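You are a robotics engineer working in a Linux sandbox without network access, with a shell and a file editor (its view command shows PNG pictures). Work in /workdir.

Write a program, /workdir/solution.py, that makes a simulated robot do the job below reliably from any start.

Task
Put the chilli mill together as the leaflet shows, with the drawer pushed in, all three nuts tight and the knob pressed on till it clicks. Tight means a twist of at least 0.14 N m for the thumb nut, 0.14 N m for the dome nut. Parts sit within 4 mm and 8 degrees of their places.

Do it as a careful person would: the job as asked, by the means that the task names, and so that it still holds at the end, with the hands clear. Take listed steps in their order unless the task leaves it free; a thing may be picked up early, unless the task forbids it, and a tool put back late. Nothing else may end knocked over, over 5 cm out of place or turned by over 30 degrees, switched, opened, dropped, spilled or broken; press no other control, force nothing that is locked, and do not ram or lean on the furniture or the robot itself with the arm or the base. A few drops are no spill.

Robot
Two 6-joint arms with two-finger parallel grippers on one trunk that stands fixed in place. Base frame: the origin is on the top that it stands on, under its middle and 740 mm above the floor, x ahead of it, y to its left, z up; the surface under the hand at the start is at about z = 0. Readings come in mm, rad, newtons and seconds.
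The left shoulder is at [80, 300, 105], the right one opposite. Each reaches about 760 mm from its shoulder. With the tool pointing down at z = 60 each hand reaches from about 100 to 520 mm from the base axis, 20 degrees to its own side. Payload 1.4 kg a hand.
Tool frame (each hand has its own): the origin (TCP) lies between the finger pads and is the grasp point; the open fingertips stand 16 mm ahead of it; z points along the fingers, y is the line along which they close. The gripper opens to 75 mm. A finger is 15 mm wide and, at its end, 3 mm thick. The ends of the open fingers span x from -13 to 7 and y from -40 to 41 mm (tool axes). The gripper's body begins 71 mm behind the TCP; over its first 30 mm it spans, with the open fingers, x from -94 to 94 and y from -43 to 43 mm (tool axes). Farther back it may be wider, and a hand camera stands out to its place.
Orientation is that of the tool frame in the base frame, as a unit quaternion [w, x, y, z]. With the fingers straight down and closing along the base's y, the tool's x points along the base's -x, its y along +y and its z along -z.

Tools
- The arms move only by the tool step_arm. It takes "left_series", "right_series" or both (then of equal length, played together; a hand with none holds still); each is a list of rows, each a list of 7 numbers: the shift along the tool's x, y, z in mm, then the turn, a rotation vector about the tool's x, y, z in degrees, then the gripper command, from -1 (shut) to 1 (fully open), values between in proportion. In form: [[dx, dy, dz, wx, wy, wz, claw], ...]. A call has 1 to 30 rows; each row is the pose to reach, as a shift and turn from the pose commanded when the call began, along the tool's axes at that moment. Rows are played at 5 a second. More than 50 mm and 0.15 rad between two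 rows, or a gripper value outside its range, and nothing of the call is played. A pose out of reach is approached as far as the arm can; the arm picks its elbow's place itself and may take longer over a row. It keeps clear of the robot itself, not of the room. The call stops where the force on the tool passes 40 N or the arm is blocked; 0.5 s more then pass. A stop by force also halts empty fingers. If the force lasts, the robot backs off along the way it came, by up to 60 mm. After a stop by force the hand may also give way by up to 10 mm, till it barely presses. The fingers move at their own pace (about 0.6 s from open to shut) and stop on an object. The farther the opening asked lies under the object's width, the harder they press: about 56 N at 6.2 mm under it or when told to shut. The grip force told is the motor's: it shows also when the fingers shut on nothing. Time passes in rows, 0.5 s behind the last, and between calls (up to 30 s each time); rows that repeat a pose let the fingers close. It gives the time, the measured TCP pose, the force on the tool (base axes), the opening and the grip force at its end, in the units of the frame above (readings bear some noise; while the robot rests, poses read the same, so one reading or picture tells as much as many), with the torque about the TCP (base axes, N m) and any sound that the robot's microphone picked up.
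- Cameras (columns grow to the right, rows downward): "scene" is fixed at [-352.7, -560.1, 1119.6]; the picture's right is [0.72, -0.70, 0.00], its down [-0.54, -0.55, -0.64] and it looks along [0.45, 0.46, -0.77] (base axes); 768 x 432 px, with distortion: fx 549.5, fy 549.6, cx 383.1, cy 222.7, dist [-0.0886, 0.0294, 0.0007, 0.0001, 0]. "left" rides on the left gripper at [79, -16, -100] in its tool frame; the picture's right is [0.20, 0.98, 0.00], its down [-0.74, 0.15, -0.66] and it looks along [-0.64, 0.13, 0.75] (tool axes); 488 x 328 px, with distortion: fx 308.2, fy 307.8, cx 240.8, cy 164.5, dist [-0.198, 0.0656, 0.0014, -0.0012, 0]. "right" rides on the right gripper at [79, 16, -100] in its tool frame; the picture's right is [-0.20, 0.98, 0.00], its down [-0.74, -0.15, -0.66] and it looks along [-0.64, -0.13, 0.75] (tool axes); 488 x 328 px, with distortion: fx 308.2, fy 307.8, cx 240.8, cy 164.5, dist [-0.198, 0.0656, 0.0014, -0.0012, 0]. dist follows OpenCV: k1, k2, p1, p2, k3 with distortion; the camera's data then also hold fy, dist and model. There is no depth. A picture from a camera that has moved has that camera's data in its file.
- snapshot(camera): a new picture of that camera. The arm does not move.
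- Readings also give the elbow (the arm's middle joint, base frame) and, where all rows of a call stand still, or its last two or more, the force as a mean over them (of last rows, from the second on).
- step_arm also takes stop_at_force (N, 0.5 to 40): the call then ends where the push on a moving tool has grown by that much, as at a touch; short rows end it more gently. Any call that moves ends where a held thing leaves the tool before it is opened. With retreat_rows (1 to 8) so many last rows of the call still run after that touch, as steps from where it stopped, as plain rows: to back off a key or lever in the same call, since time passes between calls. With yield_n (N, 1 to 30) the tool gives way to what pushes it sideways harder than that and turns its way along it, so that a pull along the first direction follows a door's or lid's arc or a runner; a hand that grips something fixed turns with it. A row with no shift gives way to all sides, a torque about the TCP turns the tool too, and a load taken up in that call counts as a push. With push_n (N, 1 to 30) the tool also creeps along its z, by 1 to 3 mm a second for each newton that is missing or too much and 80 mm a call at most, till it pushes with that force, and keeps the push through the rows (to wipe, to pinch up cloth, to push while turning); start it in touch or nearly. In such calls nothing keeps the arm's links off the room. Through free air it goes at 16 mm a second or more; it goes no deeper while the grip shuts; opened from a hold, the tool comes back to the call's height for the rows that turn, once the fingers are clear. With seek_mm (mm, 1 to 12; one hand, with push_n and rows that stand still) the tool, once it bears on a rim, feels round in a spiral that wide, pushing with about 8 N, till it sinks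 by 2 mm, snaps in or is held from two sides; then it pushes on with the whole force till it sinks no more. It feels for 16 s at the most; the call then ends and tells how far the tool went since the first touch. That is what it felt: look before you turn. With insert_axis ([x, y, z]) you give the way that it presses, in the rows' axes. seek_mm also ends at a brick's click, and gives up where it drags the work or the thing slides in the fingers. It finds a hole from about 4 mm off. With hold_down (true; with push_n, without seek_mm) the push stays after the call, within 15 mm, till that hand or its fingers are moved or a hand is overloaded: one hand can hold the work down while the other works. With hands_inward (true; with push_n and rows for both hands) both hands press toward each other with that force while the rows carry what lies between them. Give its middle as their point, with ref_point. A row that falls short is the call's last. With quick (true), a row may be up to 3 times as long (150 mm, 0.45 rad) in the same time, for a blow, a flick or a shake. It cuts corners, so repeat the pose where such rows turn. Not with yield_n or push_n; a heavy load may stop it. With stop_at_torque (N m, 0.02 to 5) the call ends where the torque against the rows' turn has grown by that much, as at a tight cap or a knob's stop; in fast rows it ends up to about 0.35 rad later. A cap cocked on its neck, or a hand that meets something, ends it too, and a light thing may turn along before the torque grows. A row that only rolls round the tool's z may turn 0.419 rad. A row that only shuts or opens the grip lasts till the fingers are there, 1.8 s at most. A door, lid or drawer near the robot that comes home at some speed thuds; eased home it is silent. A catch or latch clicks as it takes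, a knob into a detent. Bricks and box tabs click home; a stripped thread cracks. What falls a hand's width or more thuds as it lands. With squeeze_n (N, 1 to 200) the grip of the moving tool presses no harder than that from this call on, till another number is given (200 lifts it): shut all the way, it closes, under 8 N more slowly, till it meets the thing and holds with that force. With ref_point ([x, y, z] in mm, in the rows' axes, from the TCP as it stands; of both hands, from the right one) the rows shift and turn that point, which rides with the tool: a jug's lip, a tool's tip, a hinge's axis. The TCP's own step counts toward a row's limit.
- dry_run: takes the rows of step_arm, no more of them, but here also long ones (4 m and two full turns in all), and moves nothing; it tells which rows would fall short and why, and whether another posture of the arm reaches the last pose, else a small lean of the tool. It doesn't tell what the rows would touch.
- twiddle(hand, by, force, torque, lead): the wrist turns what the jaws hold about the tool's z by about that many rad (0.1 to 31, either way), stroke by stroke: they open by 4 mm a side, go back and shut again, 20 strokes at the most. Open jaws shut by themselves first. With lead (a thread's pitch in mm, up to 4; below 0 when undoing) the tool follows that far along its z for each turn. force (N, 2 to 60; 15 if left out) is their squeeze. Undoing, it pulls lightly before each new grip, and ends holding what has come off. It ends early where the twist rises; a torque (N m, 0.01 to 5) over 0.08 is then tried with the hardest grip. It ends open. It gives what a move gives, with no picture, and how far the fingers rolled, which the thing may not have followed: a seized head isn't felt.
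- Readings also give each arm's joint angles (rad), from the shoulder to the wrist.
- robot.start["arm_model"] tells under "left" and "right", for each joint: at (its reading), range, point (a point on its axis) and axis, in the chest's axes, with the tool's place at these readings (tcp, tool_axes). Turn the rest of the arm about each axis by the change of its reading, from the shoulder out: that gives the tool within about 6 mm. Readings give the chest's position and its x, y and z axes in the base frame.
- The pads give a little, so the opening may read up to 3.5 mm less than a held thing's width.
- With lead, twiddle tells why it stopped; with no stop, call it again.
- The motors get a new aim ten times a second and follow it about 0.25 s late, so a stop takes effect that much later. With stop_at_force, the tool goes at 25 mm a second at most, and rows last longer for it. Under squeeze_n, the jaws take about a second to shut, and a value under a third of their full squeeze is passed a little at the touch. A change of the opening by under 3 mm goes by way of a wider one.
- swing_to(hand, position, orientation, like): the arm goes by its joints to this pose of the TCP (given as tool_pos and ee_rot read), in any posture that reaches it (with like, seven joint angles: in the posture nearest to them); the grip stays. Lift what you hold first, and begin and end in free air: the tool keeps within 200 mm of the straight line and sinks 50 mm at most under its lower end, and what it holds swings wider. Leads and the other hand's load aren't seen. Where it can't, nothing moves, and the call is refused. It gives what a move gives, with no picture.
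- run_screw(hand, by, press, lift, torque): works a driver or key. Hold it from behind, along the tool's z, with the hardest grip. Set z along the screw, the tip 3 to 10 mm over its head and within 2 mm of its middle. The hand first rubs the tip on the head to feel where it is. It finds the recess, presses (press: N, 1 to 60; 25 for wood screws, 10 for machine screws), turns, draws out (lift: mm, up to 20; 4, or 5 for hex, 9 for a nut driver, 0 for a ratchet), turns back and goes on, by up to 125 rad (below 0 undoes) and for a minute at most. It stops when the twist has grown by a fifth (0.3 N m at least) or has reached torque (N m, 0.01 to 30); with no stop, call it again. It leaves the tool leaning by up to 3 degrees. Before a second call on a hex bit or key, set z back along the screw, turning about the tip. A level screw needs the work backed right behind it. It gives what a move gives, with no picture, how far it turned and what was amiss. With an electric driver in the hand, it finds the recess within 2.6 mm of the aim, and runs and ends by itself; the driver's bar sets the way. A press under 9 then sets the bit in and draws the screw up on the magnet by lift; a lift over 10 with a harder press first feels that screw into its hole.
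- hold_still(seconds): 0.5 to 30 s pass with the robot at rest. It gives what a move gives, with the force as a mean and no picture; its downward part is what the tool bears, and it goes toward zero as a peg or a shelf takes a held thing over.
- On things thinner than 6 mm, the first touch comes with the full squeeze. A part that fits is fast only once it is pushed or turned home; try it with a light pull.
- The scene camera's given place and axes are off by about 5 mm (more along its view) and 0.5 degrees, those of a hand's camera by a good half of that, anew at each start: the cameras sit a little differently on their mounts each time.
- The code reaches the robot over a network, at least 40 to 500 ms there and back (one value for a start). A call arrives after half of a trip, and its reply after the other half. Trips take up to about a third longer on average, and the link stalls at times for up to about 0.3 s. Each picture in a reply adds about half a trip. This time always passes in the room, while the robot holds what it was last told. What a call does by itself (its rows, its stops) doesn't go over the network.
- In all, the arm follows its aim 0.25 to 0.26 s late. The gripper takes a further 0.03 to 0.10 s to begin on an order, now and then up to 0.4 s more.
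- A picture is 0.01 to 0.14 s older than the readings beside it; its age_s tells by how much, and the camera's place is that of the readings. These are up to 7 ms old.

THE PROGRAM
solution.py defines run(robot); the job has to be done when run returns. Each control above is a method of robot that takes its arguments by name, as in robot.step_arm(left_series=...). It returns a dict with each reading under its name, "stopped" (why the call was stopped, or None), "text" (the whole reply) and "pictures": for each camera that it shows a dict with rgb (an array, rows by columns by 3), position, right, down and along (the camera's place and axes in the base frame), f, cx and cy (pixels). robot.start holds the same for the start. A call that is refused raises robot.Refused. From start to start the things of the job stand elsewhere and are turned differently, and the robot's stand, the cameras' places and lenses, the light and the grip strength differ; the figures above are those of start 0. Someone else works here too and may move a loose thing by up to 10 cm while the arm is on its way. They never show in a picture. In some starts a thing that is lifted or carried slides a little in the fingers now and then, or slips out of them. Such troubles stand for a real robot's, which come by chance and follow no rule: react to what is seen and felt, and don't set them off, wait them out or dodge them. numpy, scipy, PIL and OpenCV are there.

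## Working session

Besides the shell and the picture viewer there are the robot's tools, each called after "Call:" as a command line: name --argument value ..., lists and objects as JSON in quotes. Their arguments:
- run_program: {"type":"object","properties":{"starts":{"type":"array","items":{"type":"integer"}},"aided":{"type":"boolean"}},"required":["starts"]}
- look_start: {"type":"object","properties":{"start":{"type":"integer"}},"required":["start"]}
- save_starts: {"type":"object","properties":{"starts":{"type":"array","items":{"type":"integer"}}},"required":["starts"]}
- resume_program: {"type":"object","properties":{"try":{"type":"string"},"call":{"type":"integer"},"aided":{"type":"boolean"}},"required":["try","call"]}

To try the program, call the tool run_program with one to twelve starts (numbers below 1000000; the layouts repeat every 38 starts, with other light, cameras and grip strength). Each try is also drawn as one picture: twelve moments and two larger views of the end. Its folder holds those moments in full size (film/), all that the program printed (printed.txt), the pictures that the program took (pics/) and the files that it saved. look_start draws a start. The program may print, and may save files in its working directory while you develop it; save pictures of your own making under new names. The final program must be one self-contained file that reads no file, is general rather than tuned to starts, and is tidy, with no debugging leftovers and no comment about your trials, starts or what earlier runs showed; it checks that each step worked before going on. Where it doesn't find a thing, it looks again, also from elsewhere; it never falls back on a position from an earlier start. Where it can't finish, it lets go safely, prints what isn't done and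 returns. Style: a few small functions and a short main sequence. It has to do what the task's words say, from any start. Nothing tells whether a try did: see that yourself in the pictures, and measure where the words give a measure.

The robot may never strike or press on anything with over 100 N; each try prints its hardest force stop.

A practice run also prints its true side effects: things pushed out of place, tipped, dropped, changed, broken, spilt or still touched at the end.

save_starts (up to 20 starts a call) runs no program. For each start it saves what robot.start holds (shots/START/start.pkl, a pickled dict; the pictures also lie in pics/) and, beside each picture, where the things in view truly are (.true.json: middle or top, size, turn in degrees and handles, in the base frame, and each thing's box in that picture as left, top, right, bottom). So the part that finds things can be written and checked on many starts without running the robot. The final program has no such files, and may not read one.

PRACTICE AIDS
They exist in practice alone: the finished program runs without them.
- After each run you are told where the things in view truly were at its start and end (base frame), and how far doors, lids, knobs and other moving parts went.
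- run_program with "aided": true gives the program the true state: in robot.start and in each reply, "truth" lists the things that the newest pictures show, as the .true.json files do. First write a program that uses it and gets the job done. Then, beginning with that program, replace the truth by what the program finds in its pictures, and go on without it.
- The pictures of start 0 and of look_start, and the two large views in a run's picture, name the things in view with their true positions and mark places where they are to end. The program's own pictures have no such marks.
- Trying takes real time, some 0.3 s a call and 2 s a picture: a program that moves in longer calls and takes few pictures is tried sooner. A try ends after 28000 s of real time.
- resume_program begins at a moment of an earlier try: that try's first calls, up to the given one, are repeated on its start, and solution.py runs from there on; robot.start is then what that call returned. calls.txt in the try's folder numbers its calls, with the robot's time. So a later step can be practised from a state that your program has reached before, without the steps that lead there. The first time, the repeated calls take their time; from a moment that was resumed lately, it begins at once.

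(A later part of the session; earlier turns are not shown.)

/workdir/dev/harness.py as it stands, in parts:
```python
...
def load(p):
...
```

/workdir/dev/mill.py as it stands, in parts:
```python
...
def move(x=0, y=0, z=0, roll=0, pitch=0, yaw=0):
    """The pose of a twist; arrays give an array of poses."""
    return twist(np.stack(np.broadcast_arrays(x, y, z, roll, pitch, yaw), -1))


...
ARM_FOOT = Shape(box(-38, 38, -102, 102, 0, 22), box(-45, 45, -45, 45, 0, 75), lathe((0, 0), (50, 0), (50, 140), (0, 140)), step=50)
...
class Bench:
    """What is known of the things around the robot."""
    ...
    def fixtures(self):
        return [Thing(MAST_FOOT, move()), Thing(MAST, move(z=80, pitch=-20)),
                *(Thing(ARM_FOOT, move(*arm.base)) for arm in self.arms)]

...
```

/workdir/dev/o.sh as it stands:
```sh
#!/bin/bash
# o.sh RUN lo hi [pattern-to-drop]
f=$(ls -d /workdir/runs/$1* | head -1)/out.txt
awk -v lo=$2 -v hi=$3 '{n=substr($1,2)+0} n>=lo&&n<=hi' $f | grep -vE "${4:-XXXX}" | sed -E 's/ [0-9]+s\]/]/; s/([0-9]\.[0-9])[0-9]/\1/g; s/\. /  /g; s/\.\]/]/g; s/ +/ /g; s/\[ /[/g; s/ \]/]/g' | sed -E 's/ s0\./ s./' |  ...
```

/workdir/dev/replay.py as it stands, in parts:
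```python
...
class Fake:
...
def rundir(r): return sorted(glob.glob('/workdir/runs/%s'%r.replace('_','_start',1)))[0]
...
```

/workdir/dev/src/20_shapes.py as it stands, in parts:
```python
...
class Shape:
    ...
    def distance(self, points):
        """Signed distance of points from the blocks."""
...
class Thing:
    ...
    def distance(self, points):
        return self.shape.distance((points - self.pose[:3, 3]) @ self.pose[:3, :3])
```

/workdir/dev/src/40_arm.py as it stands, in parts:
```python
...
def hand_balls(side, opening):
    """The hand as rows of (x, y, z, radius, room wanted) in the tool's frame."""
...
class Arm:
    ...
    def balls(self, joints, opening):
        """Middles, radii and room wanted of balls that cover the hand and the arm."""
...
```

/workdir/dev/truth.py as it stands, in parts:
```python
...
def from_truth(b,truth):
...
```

View /tmp/a.png

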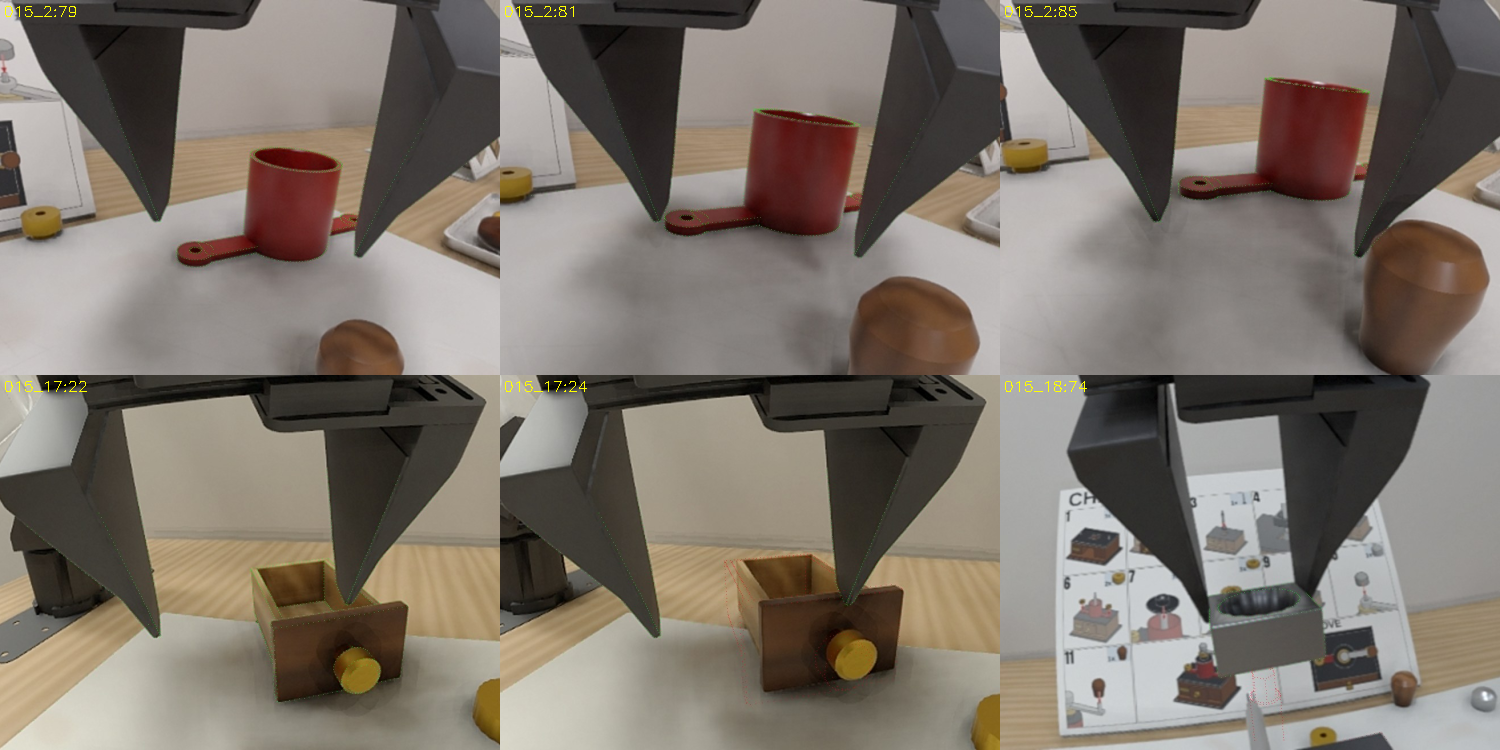

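```bash
cd /workdir/dev; ./o.sh 015_start8 20 42 "sight" | cut -c1-125; ./o.sh 015_start24 92 103 "sight|TRUTH" | cut -c1-125
cat > /tmp/t.py <<'E'
import sys,pickle,re; sys.path.insert(0,'/workdir/dev')
from replay import *
L=H.load(rundir('015_0')); b=Bench(Fake(L[0][2])); from_truth(b,L[0][2]['truth']); a=b.arms[1]; print(a.limits)
D=pickle.load(open(rundir('015_0')+'/dry.pkl','rb')); q=np.array([d[0] for d in D]); bad=np.array(['row 8' in d[1] and 'body' in d[1].split('row 8')[-1] for d in D]); print(bad[:350].mean(),bad[350:].mean()); print(D[np.argmax(bad)][1][:400])
P,r,room=a.balls(q,45); n=len(r)-8
for nm,things in (('foot',[Thing(ARM_FOOT,move(*a.base))]),('mast',b.fixtures()[:2])):
    sl=slice(0,350) if nm=='foot' else slice(350,500)
    g=np.min([t.distance(P[sl])-r for t in things],0); gm=g[:,:n].min(1)
    print(nm,[(lo,int((bad[sl]&(gm>=lo)&(gm<lo+10)).sum()),int(((gm>=lo)&(gm<lo+10)).sum())) for lo in range(-30,80,10)])
    k=np.flatnonzero(bad[sl]&(gm>8))
    for i in k[:14]: j=g[i,:n].argmin(); print('  gap %.0f ball'%gm[i],hand_balls('right',45)[j,:3],'at',P[sl][i,j]-(a.base if nm=='foot' else 0),'q',q[sl][i],re.findall(r'short by ([\d.]+)',D[sl][i][1])[-1:])
E
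OPENBLAS_NUM_THREADS=1 python /tmp/t.py
```

```text
[22] fit spindle s60 l597 [0.1 -0.6 -0.2 -0.3 -0.3 -0.5] at [395.4 153.9 9.7] lean 0.5 yaw -0.6
[23] settle miss [-0.3 1.5 -1.2] [4 6 -3 7 0 2] trim [-2 -2 1 -3 -0 -1] slack 0.6
[24] fit spindle s64 l610 [-0.1 0.0 -0.1 -0.6 -0.6 0.8] at [395.9 153.2 9.8] lean 0.9 yaw 0.3
[27] fit spindle s32 l500 [2.2 0.4 -1.3 -0.0 1.2 0.5] at [393.3 156.1 36.6] lean 0.9 yaw -1.1
[27] fit spindle s34 l617 [13.4 -0.1 11.9 1.5 8.0 1.9] at [384.8 164.3 20.5] lean 7.8 yaw -3.1
[27] taken tcp [392.8 156.9 96.7] w 11.2 F [] T [] load [393.3 156.1 36.6] lean 0.9
[29] fit spindle s17 l479 [1.5 0.2 -0.3 -0.2 0.8 1.8] at [373.7 94.5 111.5] lean 19.3 yaw 3.7
[29] fit spindle s30 l763 [19.6 -0.0 14.7 0.0 -3.2 2.8] at [371.9 104.8 91.9] lean 18.8 yaw 2.1
[30] settle miss [4.4 50.5 -7.2] [29 5 17 123 -151 58] trim [-13 -4 -5 -30 30 -24] slack 0.2
[31] fit spindle s20 l512 [3.3 0.4 0.1 1.0 0.3 2.6] at [315.1 77.9 86.2] lean 13.3 yaw -1.6
[31] fit spindle s13 l225 [-20.7 -0.0 -5 -0.0 3.9 0.0] at [325.9 62.0 97.3] lean 16.2 yaw 1.6
[32] settle miss [1.0 49.9 -7.7] [22 3 20 127 -152 50] trim [-22 -5 -14 -30 30 -30] slack 0.2
[33] fit spindle s19 l485 [1.7 0.3 0.4 0.8 -1.1 1.9] at [316.5 74.2 85.3] lean 11.9 yaw -0.9
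[33] fit spindle s16 l241 [-23.2 -0.0 -7.9 -0.1 1.5 0.1] at [327.8 57.6 99.5] lean 14.1 yaw 1.4
[34] settle miss [-0.4 49.0 -7.2] [17 2 19 130 -152 45] trim [-29 -6 -21 -30 30 -30] slack 0.2
[35] fit spindle s17 l498 [1.3 0.3 0.3 0.9 -0.9 2.2] at [315.4 72.9 86.1] lean 12.0 yaw -1.6
[35] fit spindle s20 l263 [-20.9 -0.0 -2.5 -0.0 0.7 -0.2] at [326.9 57.0 94.2] lean 13.2 yaw 1.2
[35] align [] -> False
[38] fit spindle s5 l494 [-0.6 -0.4 -0.2 -0.0 0.6 -0.5] at [305.9 -21.9 91.9] lean 4.9 yaw -1.0
[38] fit spindle s19 l210 [-22.0 0.1 -8.4 -0.0 5.9 0.7] at [314.1 -28.8 109] lean 3.0 yaw -2.4
[39] settle miss [-5.9 -19.3 6.2] [-27 1 -17 -30 35 -29] trim [-18 -6 -14 -18 16 -19] slack 0.4
[40] fit spindle s6 l509 [-0.2 -0.4 0.6 -0.1 -0.8 -0.4] at [309.0 -15.3 100.5] lean 4.4 yaw -0.6
[40] fit spindle s20 l367 [-18.6 -0.0 6.4 -0.2 -2.5 -0.2] at [322.7 -30.9 103.1] lean 5.8 yaw -0.8
[41] settle miss [-4.7 -10 4.1] [-17 1 -14 -5 19 -16] trim [-11 -6 -9 -16 8 -12] slack 0.4
[42] fit spindle s7 l536 [2.4 -0.5 1.8 -0.0 2.1 -0.9] at [306.9 -0.5 96.1] lean 2.0 yaw 0.2
[42] fit spindle s19 l267 [-22.4 -0.1 -9.9 -0.0 5.2 0.1] at [317.7 -11.2 117.2] lean 4.3 yaw -0.9
[94] fit hopper s61 l1552 [-0.0 -0.0 0.1 0.0 0.1 0.0] at [315.6 59.8 92.5] lean 0.3 yaw -0.0
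[94] down tcp [311.0 56.0 141.6] w 57.5 F [] T [] load [315.6 59.8 92.5] lean 0.3
[97] fit hopper s64 l1075 [-0.2 -0.2 -2.2 -0.1 0.0 -0.2] at [315.3 59.5 90.3] lean 0.1 yaw -0.3
[97] DONE h [-0.1 -0.4 80.3 0.1 -0.0 -0.2]
[97] CHECKPOINT h
[97] plan ['thumb nut'] -> left 2.5 tilt 60 az -90
[97] plan ['thumb nut'] -> left 0.1 tilt 23 az -100
[101] fit thumb nut s66 l239 [-1.5 -3.0 -1.3 -0.0 -0.1 -3.3] at [346.4 -192.0 8.6] lean 0.1 yaw -40.3
[102] STOP step_arm stopped in row 5 (left hand): the force on the tool passed its limit at 40 N (the readings are from after
[102] text: stops so far: 1, the hardest at 40 N | stopped in row 5 (left hand): the force on the tool passed its limit at 40
[102] settle miss [-4.3 4.6 1.4] [-4 -49 89 -18 -7 -13] trim [1 19 -30 7 3 5] slack 0.2
[103] fit thumb nut s63 l283 [0.4 -0.8 -1.4 0.1 -0.0 0.3] at [346.9 -192.9 8.5] lean 0.1 yaw -39.9
(array([-2.8 , -3.11, -0.2 , -1.3 , -1.54, -2.06]), array([2.8 , 0.49, 2.81, 1.78, 1.54, 2.06]))
0.20857142857142857 0.26666666666666666
right hand would fall short: row 8 (row 8: the arm would meet the robot's body; short by 18.0 mm and 0.227 rad; no clear posture reaches the last pose from here; it does with the tool turned by [-0.279, 0.436, -0.035] rad about the base axes)
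foot [(-30, 2, 18), (-20, 5, 32), (-10, 12, 39), (0, 19, 39), (10, 18, 42), (20, 14, 31), (30, 2, 34), (40, 0, 25), (50, 0, 18), (60, 1, 23), (70, 0, 15)]
  gap 17 ball [ -1.91  31.41 -38.  ] at [61.33 64.26 78.24] q [ 1.12 -2.05  2.3   1.36  0.07 -1.  ] ['18.0']
  gap 14 ball [ -5.3 -34.8 -54. ] at [ 70.23 -52.97  66.44] q [-1.13 -1.93  2.4   1.24 -0.23  1.04] ['14.0']
  gap 20 ball [ -8. -30. -86.] at [ 90.07  -4.73 139.8 ] q [-0.01 -2.16  2.27  1.38  0.07  0.73] ['4.0']
  gap 10 ball [  79.   16. -100.] at [-4.1  75.92 92.14] q [ 0.97 -2.46  2.42  1.07  0.31  0.47] ['11.0']
  gap 19 ball [ -8. -30. -86.] at [ 84.73  27.16 146.05] q [ 0.02 -2.18  2.26  1.49  0.06  1.4 ] ['12.0']
  gap 13 ball [  79.   16. -100.] at [  5.18  79.39 123.16] q [ 1.36 -1.9   2.19  1.11 -0.01 -0.04] ['11.0']
  gap 11 ball [ 5.47 24.03 13.2 ] at [62.23 -6.46 30.55] q [ 0.71 -1.58  2.24  1.45  0.27 -0.42] ['19.0']
  gap 8 ball [  79.   16. -100.] at [ 69.41  27.32 120.16] q [ 0.11 -1.77  2.2   1.16 -0.    0.03] ['14.0']
  gap 61 ball [ 5.47 24.03 13.2 ] at [-28.22 160.88  42.46] q [ 1.61 -1.29  1.75  1.57  0.01 -0.02] ['33.0']
  gap 27 ball [ -8.  30. -86.] at [ 90.84 -34.66 114.94] q [-0.43 -2.11  2.33  1.4  -0.52 -1.67] ['15.0']
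  gap 23 ball [ -8.  30. -86.] at [ 84.39  38.75 110.78] q [ 0.36 -2.2   2.39  1.23 -0.29 -1.07] ['10.0']
  gap 17 ball [-38.44  34.8  -54.  ] at [70.14 60.11 60.04] q [ 1.02 -1.96  2.42  1.24  0.33 -1.19] ['14.0']
  gap 20 ball [ 5.47 24.03 13.2 ] at [  9.42 112.76  40.76] q [ 1.16 -2.07  2.23  1.49 -0.48 -1.75] ['32.0']
  gap 24 ball [-21.87  34.8  -54.  ] at [81.15 46.81 76.81] q [ 0.65 -2.06  2.37  1.28  0.04 -1.2 ] ['11.0']
mast [(-30, 6, 8), (-20, 9, 11), (-10, 6, 9), (0, 3, 12), (10, 1, 12), (20, 1, 8), (30, 2, 9), (40, 3, 15), (50, 2, 7), (60, 0, 11), (70, 1, 9)]
  gap 35 ball [-55.  -34.8 -54. ] at [  0.77 -90.14  63.49] q [ 1.95 -1.76  2.23  1.18  0.14 -1.04] ['8.0']
  gap 46 ball [-78. -30. -86.] at [  -0.66 -102.26  119.6 ] q [ 1.77 -1.99  2.31  1.19 -0.11 -1.  ] ['35.0']
  gap 58 ball [-78.  30. -86.] at [  41.   -101.52  147.05] q [ 1.45 -1.99  2.18  1.29 -0.03 -0.34] ['29.0']
  gap 38 ball [-78.  30. -86.] at [ 28.44 -82.09 147.66] q [ 1.6  -2.06  2.26  1.11  0.03  0.1 ] ['24.0']
  gap 43 ball [-78.  30. -86.] at [ 53.56 -81.94 132.44] q [ 1.35 -2.07  2.39  0.83 -0.18 -0.38] ['47.0']
  gap 22 ball [-78.  30. -86.] at [76.82 11.84 76.95] q [ 1.43 -1.2   1.68  1.27  0.2  -0.84] ['5.0']
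  gap 77 ball [-55.   34.8 -54. ] at [  58.81 -109.59  132.06] q [ 1.5  -2.4   2.39  1.05  0.14  0.24] ['41.0']
  gap 13 ball [-26.94  28.43 -24.  ] at [ 63.19 -32.29  39.01] q [ 1.34 -1.14  1.64  1.5  -0.19  0.39] ['9.0']
  gap 56 ball [-78.  30. -86.] at [  15.11 -101.87  156.71] q [ 1.7  -2.19  2.29  1.16  0.06  0.19] ['26.0']
  gap 9 ball [-55.   34.8 -54. ] at [55.27 38.37 50.09] q [ 1.59 -0.99  1.38  1.39  0.28 -0.92] ['26.0']
  gap 93 ball [-78. -30. -86.] at [  43.81 -141.47  132.15] q [ 1.33 -2.07  2.3   1.39 -0.17 -1.88] ['36.0']
  gap 48 ball [-78. -30. -86.] at [ 44.1  -93.76  93.65] q [ 1.59 -1.88  2.32  1.16  0.05 -1.07] ['27.0']
```

```bash
cd /workdir; ls; ls dev dev/src; wc -l dev/src/* solution.py; ls runs | tail -30
```

```text
dev
pics
runs
shots
solution.py
start0
dev:
__pycache__
build.py
bundle.py
cal.py
cal0.py
cams.pkl
case.py
ed.py
eng.py
exp.py
free.txt
harness.py
kin.py
mill.py
mont.py
o.sh
ov.py
parts.py
rec.py
replay.py
src
tab.py
truth.py
z.py
zc.py
zz.py

dev/src:
10_geometry.py
20_shapes.py
30_vision.py
40_arm.py
50_plan.py
60_find.py
70_skills.py
   67 dev/src/10_geometry.py
  181 dev/src/20_shapes.py
  162 dev/src/30_vision.py
  264 dev/src/40_arm.py
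  137 dev/src/50_plan.py
   65 dev/src/60_find.py
  202 dev/src/70_skills.py
   88 solution.py
 1166 total
012_start4
012_start6
012_start7
012_start8
013_start10
013_start11
013_start2
013_start29
013_start3
013_start4
013_start6
013_start8
014_start12
014_start14
014_start16
014_start17
014_start18
014_start21
014_start23
014_start24
014_start28
014_start5
015_start0
015_start11
015_start17
015_start18
015_start2
015_start24
015_start5
015_start8
```

```bash
cd /workdir/dev/src; cat 10_geometry.py 20_shapes.py
```

```text
"""Puts the chilli mill together as its leaflet shows.

Lengths are in mm and poses are 4 x 4 matrices. A twist is a shift followed by a rotation vector
in degrees, like a row of step_arm. Things are located by fitting their edges to the pictures.
"""
from dataclasses import dataclass, field
from functools import cache, cached_property

import cv2
import numpy as np
from numpy.linalg import inv, norm
from scipy.spatial.transform import Rotation


class Trouble(Exception):
    """A step did not work."""


# ---------------------------------------------------------------- geometry

def unit(v):
    return v / np.maximum(norm(v, axis=-1, keepdims=True), 1e-9)


def frame(axes, origin):
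    pose = np.zeros(np.shape(axes)[:-2] + (4, 4))
    pose[..., :3, :3], pose[..., :3, 3], pose[..., 3, 3] = axes, origin, 1
    return pose


def twist(x):
    x = np.asarray(x, float)
    axes = Rotation.from_rotvec(x.reshape(-1, 6)[:, 3:], degrees=True).as_matrix()
    return frame(axes.reshape(x.shape[:-1] + (3, 3)), x[..., :3])


def untwist(pose):
    turn = Rotation.from_matrix(pose[..., :3, :3].reshape(-1, 3, 3)).as_rotvec(degrees=True)
    return np.concatenate([pose[..., :3, 3], turn.reshape(pose.shape[:-2] + (3,))], -1)


def move(x=0, y=0, z=0, roll=0, pitch=0, yaw=0):
    """The pose of a twist; arrays give an array of poses."""
    return twist(np.stack(np.broadcast_arrays(x, y, z, roll, pitch, yaw), -1))


def apply(pose, points):
    return points @ np.swapaxes(pose[..., :3, :3], -1, -2) + pose[..., None, :3, 3]


def spread(*sigmas):
    return np.diag(np.square(sigmas, dtype=float))


def lean(pose):
    """Degrees between a pose's z and the vertical."""
    return np.degrees(np.arccos(np.clip(pose[..., 2, 2], -1, 1)))


def heading(pose):
    return np.degrees(np.arctan2(pose[..., 1, 0] - pose[..., 0, 1], pose[..., 0, 0] + pose[..., 1, 1]))


def wrap(angle, period=360):
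    return (angle + period / 2) % period - period / 2


# ---------------------------------------------------------------- shapes

def lathe(*profile, at=(0, 0, 0), sides=32):
    """A solid of revolution from (radius, height) pairs; six sides give a hexagon by its flats."""
    angle = np.arange(sides) * 2 * np.pi / sides
    grow = 1 / np.cos(np.pi / sides) ** (1 if sides == 6 else 0.6)
    ring = grow * np.c_[np.cos(angle), np.sin(angle), 0 * angle]
    return np.array([r * ring + (0, 0, z) for r, z in profile]) + at


def tube(inner, outer, z0, z1, **options):
    return lathe((inner, z0), (outer, z0), (outer, z1), (inner, z1), (inner, z0), **options)


def loft(*rectangles):
    """A solid through rectangles given as (x0, x1, y0, y1, z)."""
    return np.array([[(x0, y0, z), (x1, y0, z), (x1, y1, z), (x0, y1, z)]
                     for x0, x1, y0, y1, z in rectangles], float)


def box(x0, x1, y0, y1, z0, z1):
    middle = ((x0 + x1) / 2,) * 2 + ((y0 + y1) / 2,) * 2
    return loft((*middle, z0), (x0, x1, y0, y1, z0), (x0, x1, y0, y1, z1), (*middle, z1))


def mouth(radius, z, **options):
    """The rim of a hole in a flat top."""
    return lathe((radius + 1, z + 0.02), (radius, z + 0.02), (radius, z - 0.5), **options)


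def along_x(solid):
    return solid[..., [2, 0, 1]]


def hidden(points, faces):
    """Which points lie behind one of the faces, seen from the origin."""
    normal = np.cross(faces[:, 2] - faces[:, 0], faces[:, 3] - faces[:, 1])
    depth = (normal * faces[:, 0]).sum(1)
    front = depth < -1e-6
    faces, normal, depth = faces[front], normal[front], depth[front]
    ray = unit(points)
    behind = (points - 0.7 * ray) @ normal.T < depth
    for k in range(4):
        behind &= ray @ np.cross(faces[:, k], faces[:, k - 1]).T >= -1e-9
    return behind.any(1)


class Shape:
    """Solids as faces that hide, edge pieces that show and rounded blocks to keep clear of."""

    def __init__(self, *solids, step=1.5):
        faces, edges = [], []
        for rings in solids:
            onward = np.roll(rings, -1, 1)
            quads = np.stack([rings[:-1], onward[:-1], onward[1:], rings[1:]], 2)
            normal = unit(np.cross(quads[:, :, 2] - quads[:, :, 0], quads[:, :, 3] - quads[:, :, 1]))
            faces.append(quads.reshape(-1, 4, 3))
            edges.append(np.stack([rings[:-1], rings[1:], normal, np.roll(normal, 1, 1)], 2).reshape(-1, 4, 3))
            n = len(normal) - (not np.allclose(rings[0], rings[-1]))
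            edges.append(np.stack([rings[1:], onward[1:], normal, np.roll(normal, -1, 0)], 2)[:n].reshape(-1, 4, 3))
        self.faces = np.concatenate(faces)
        start, end, left, right = np.concatenate(edges).transpose(1, 0, 2)
        bend = (left * right).sum(1)
        count = np.ceil(norm(end - start, axis=1) / step - 1e-3).astype(int) * (bend < 0.9999)
        edge = np.repeat(np.arange(len(count)), count)
        self.pieces = (end - start)[edge] / count[edge, None]
        rank = np.arange(len(edge)) - (np.cumsum(count) - count)[edge]
        self.points = start[edge] + (rank[:, None] + 0.5) * self.pieces
        self.normals, self.sharp = np.stack([left[edge], right[edge]]), bend[edge] < 0.8
        low, high = (np.array([end(s, axis=(0, 1)) for s in solids]) for end in (np.min, np.max))
        round_ = np.array([s.shape[1] > 4 and np.ptp(s[0, :, 2]) == np.ptp(s[1, :, 2]) == 0 for s in solids])
        self.blocks = (low + high) / 2, (high - low) / 2, round_ * (high - low)[:, 1] / 2
        self.middle = (low.min(0) + high.max(0)) / 2
        self.radius = norm(self.points - self.middle, axis=1).max()

    def outline(self, eye):
        """Indices of the edge pieces that show from eye."""
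        facing = (self.normals * unit(eye - self.points)).sum(2)
        rim = (facing[0] > 0) != (facing[1] > 0)
        index = np.flatnonzero(rim | self.sharp & (facing > 0.05).all(0))
        return index[~hidden(self.points[index] - eye, self.faces - eye)]

    def distance(self, points):
        """Signed distance of points from the blocks."""
        nearest = np.inf
        for middle, half, corner in zip(*self.blocks):
            x, y, z = (abs(points[..., k] - middle[k]) - half[k] for k in range(3))
            flat = corner_distance(x + corner, y + corner) - corner
            nearest = np.minimum(nearest, corner_distance(flat, z))
        return nearest


def corner_distance(a, b):
    return np.sqrt(np.maximum(a, 0) ** 2 + np.maximum(b, 0) ** 2) + np.minimum(np.maximum(a, b), 0)


def case_shape():
    plate = loft((-54, 54, -79, 79, 72.15), (-55.4, 55.4, -80.9, 80.9, 72.15), (-55.4, 55.4, -80.9, 80.9, 79.8),
                 (-18.9, 18.9, -18.9, 18.9, 79.8), (-18.9, 18.9, -18.9, 18.9, 72.15), (0, 0, 0, 0, 72.15))
    body = along_x(loft((-29.5, 29.5, 21.3, 60.6, 35), (-29.5, 29.5, 21.3, 60.6, -54.8),
                        (-79.5, 79.5, 21.29, 72.14, -54.8), (-79.5, 79.5, 21.29, 72.14, 54.8), (0, 0, 50, 50, 54.8)))
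    plinth = loft(*[(d - 76.1, 65.2 - d, d - 91, 91 - d, z) for d, z in
                    [(9, 0), (3, 0), (0.9, 0.9), (0, 3), (0, 4.5), (0.9, 6.3), (3, 7), (20, 7)]])
    studs = [lathe((3.9, 79.81), (2.7, 79.81), (2.7, 96.7), (1.9, 98), (0, 98), at=(0, y, 0), sides=16) for y in (66, -66)]
    return Shape(plate, body, box(-73.2, 54.8, -79.5, 79.5, 7, 21.3), plinth, *studs, mouth(14.8, 72.15), step=3)


def drawer_solids():
    tray = loft((0, 0, 0, 0, 0), (-25.2, 65, -27.9, 27.9, 0), (-25.2, 65, -27.9, 27.9, 35.4),
                (-25.19, 61.5, -24.3, 24.3, 35.4), (-25.19, 61.5, -24.3, 24.3, 3.8), (0, 0, 0, 0, 3.8))
    pull = along_x(lathe((0, -54), (7, -54), (8.9, -51.9), (8.9, -42.9), (4.8, -42.9), (4.8, -32.4), sides=20))
    return tray, box(-32.4, -25.2, -32.7, 32.7, 0, 41.4), pull + (0, 0, 22.9)


def finger_shape(side):
    return Shape(loft(*[(x0, x1, *sorted((side * y0, side * y1)), z) for x0, x1, y0, y1, z in [
        (0, 0, 9, 9, -62), (-71.9, 6.6, 3.7, 27.7, -62), (-28.7, 6.7, 0.57, 7.2, -13),
        (-5.2, 6.5, -0.3, 2.6, 13.6), (0, 0, 1, 1, 13.6)]]))


CASE = case_shape()
BOARD = Shape(loft(*[(-159.4, 159.4, -379.5, 379.5, z) for z in (1, 8.6)], (0, 0, 0, 0, 8.6)), step=8)
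BOARD_TOP = 10
FINGERS = {side: finger_shape(side) for side in (1, -1)}
PALM = Shape(box(-94, 12, -50, 50, -82, -58), step=50)
HAND = Shape(box(-94, 12, -65, 65, -105, -58), box(-72, 7, -50, 50, -58, -13), box(-29, 7, -42, 42, -13, 14),
             box(-90, 0, -45, 45, -260, -105), box(0, 96, -34, 34, -135, -82), step=50)
LINK = Shape(box(-40, 300, -45, 45, -45, 45), step=50)
ARM_FOOT = Shape(box(-38, 38, -102, 102, 0, 22), box(-45, 45, -45, 45, 0, 75), lathe((0, 0), (50, 0), (50, 140), (0, 140)), step=50)
MAST_FOOT = Shape(lathe((0, 0), (52, 0), (52, 35), (0, 35)), lathe((0, 35), (36, 35), (36, 120), (0, 120)), step=50)
MAST = Shape(lathe((0, 0), (34, 0), (34, 600), (0, 600)), step=50)
LEAFLET_ROOM = Shape(box(0, 120, -310, 310, 0, 290), step=50)


@dataclass(frozen=True, eq=False)
class Kind:
    """A kind of part. Its frame is upright as fitted, with z through the place where it is gripped."""
    name: str
    shape: Shape
    symmetry: int           # yaws that look alike
    width: float            # between the fingers
    heights: tuple          # of the finger pads
    grip_step: int = 10     # degrees between the directions it can be gripped from


DRAWER = Kind('drawer', Shape(*drawer_solids(), step=2.5), 1, 56, (22, 28), 180)
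PULL = Kind('drawer pull', Shape(*(s + (66, 0, 0) for s in drawer_solids())), 1, 0, (21,))
SPINDLE = Kind('spindle', Shape(
    lathe((0, 0), (13.7, 0), (13.7, 6.8), (6.2, 22.4), (0, 22.4)), lathe((5.9, 22.4), (5.9, 99.1), (5.3, 99.6), (0, 99.6)),
    lathe((3.9, 99.6), (3.9, 109.4), (0, 109.4), sides=6),
    lathe((2.9, 109.4), (2.9, 120.4), (2, 121.9), (0, 121.9), sides=16)), 6, 12, (54, 64))
RING = Kind('burr ring', Shape(box(-17.8, 17.8, -17.8, 17.8, 0, 17.3), mouth(14.7, 17.3)), 4, 36, (14, 16), 90)
HOPPER = Kind('hopper', Shape(
    lathe((0, 0), (29.3, 0), (29.3, 58.1), (26.8, 58.1), (25.6, 25), (0, 25)), box(-8.8, 8.8, -61, 61, 0, 4.69),
    *[tube(3.4, 11, 0, 4.7, at=(0, y, 0), sides=20) for y in (66, -66)], step=2), 2, 58.5, (42, 48))
NUT = Kind('thumb nut', Shape(lathe((3.2, 0), (8.2, 0), (8.2, 5.1)), tube(3.2, 12.35, 5.1, 15)), 36, 24.7, (10, 12))
LID = Kind('lid', Shape(tube(6.5, 25, 0, 5.5), tube(6.5, 29.6, 5.5, 8.1), tube(6.5, 11.85, 8.1, 20.9)), 36, 23.7, (17, 19))
SPACER = Kind('spacer ring', Shape(tube(7.3, 16.8, 0, 11)), 36, 33.6, (7.5, 9))
CRANK = Kind('crank', Shape(
    lathe((0, 0), (10.8, 0), (10.8, 11.7), (0, 11.7)), mouth(4.25, 11.7, sides=6), box(-6.75, 6.75, -85.7, -5, 0.3, 5.4),
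    lathe((4.9, 5.41), (3.9, 5.41), (3.9, 25.1), (2.9, 25.9), (0, 25.9), at=(0, -78.1, 0), sides=16)), 1, 21.6, (8, 9.5))
DOME = Kind('dome nut', Shape(lathe((0, 0), (12.4, 0), (12.4, 13.3), (9.9, 17.1), (4.95, 20), (0, 20.2))), 36, 24.8, (8, 10))
KNOB = Kind('knob', Shape(lathe((0, 0), (9.8, 0), (11.5, 11.4), (14.1, 21.5), (13.9, 28.7), (10.5, 34.1), (0, 35.1))),
            36, 28, (23, 26))
CRANK_PIN = Kind('crank pin', Shape(lathe((0, 5), (3.9, 5), (3.9, 26), (0, 26))), 36, 7.8, (17, 19))


@dataclass(eq=False)
class Thing:
    shape: Shape
    pose: np.ndarray
    kind: Kind = None

    @property
    def middle(self):
        return apply(self.pose, self.shape.middle)[0]

    def distance(self, points):
        return self.shape.distance((points - self.pose[:3, 3]) @ self.pose[:3, :3])
```

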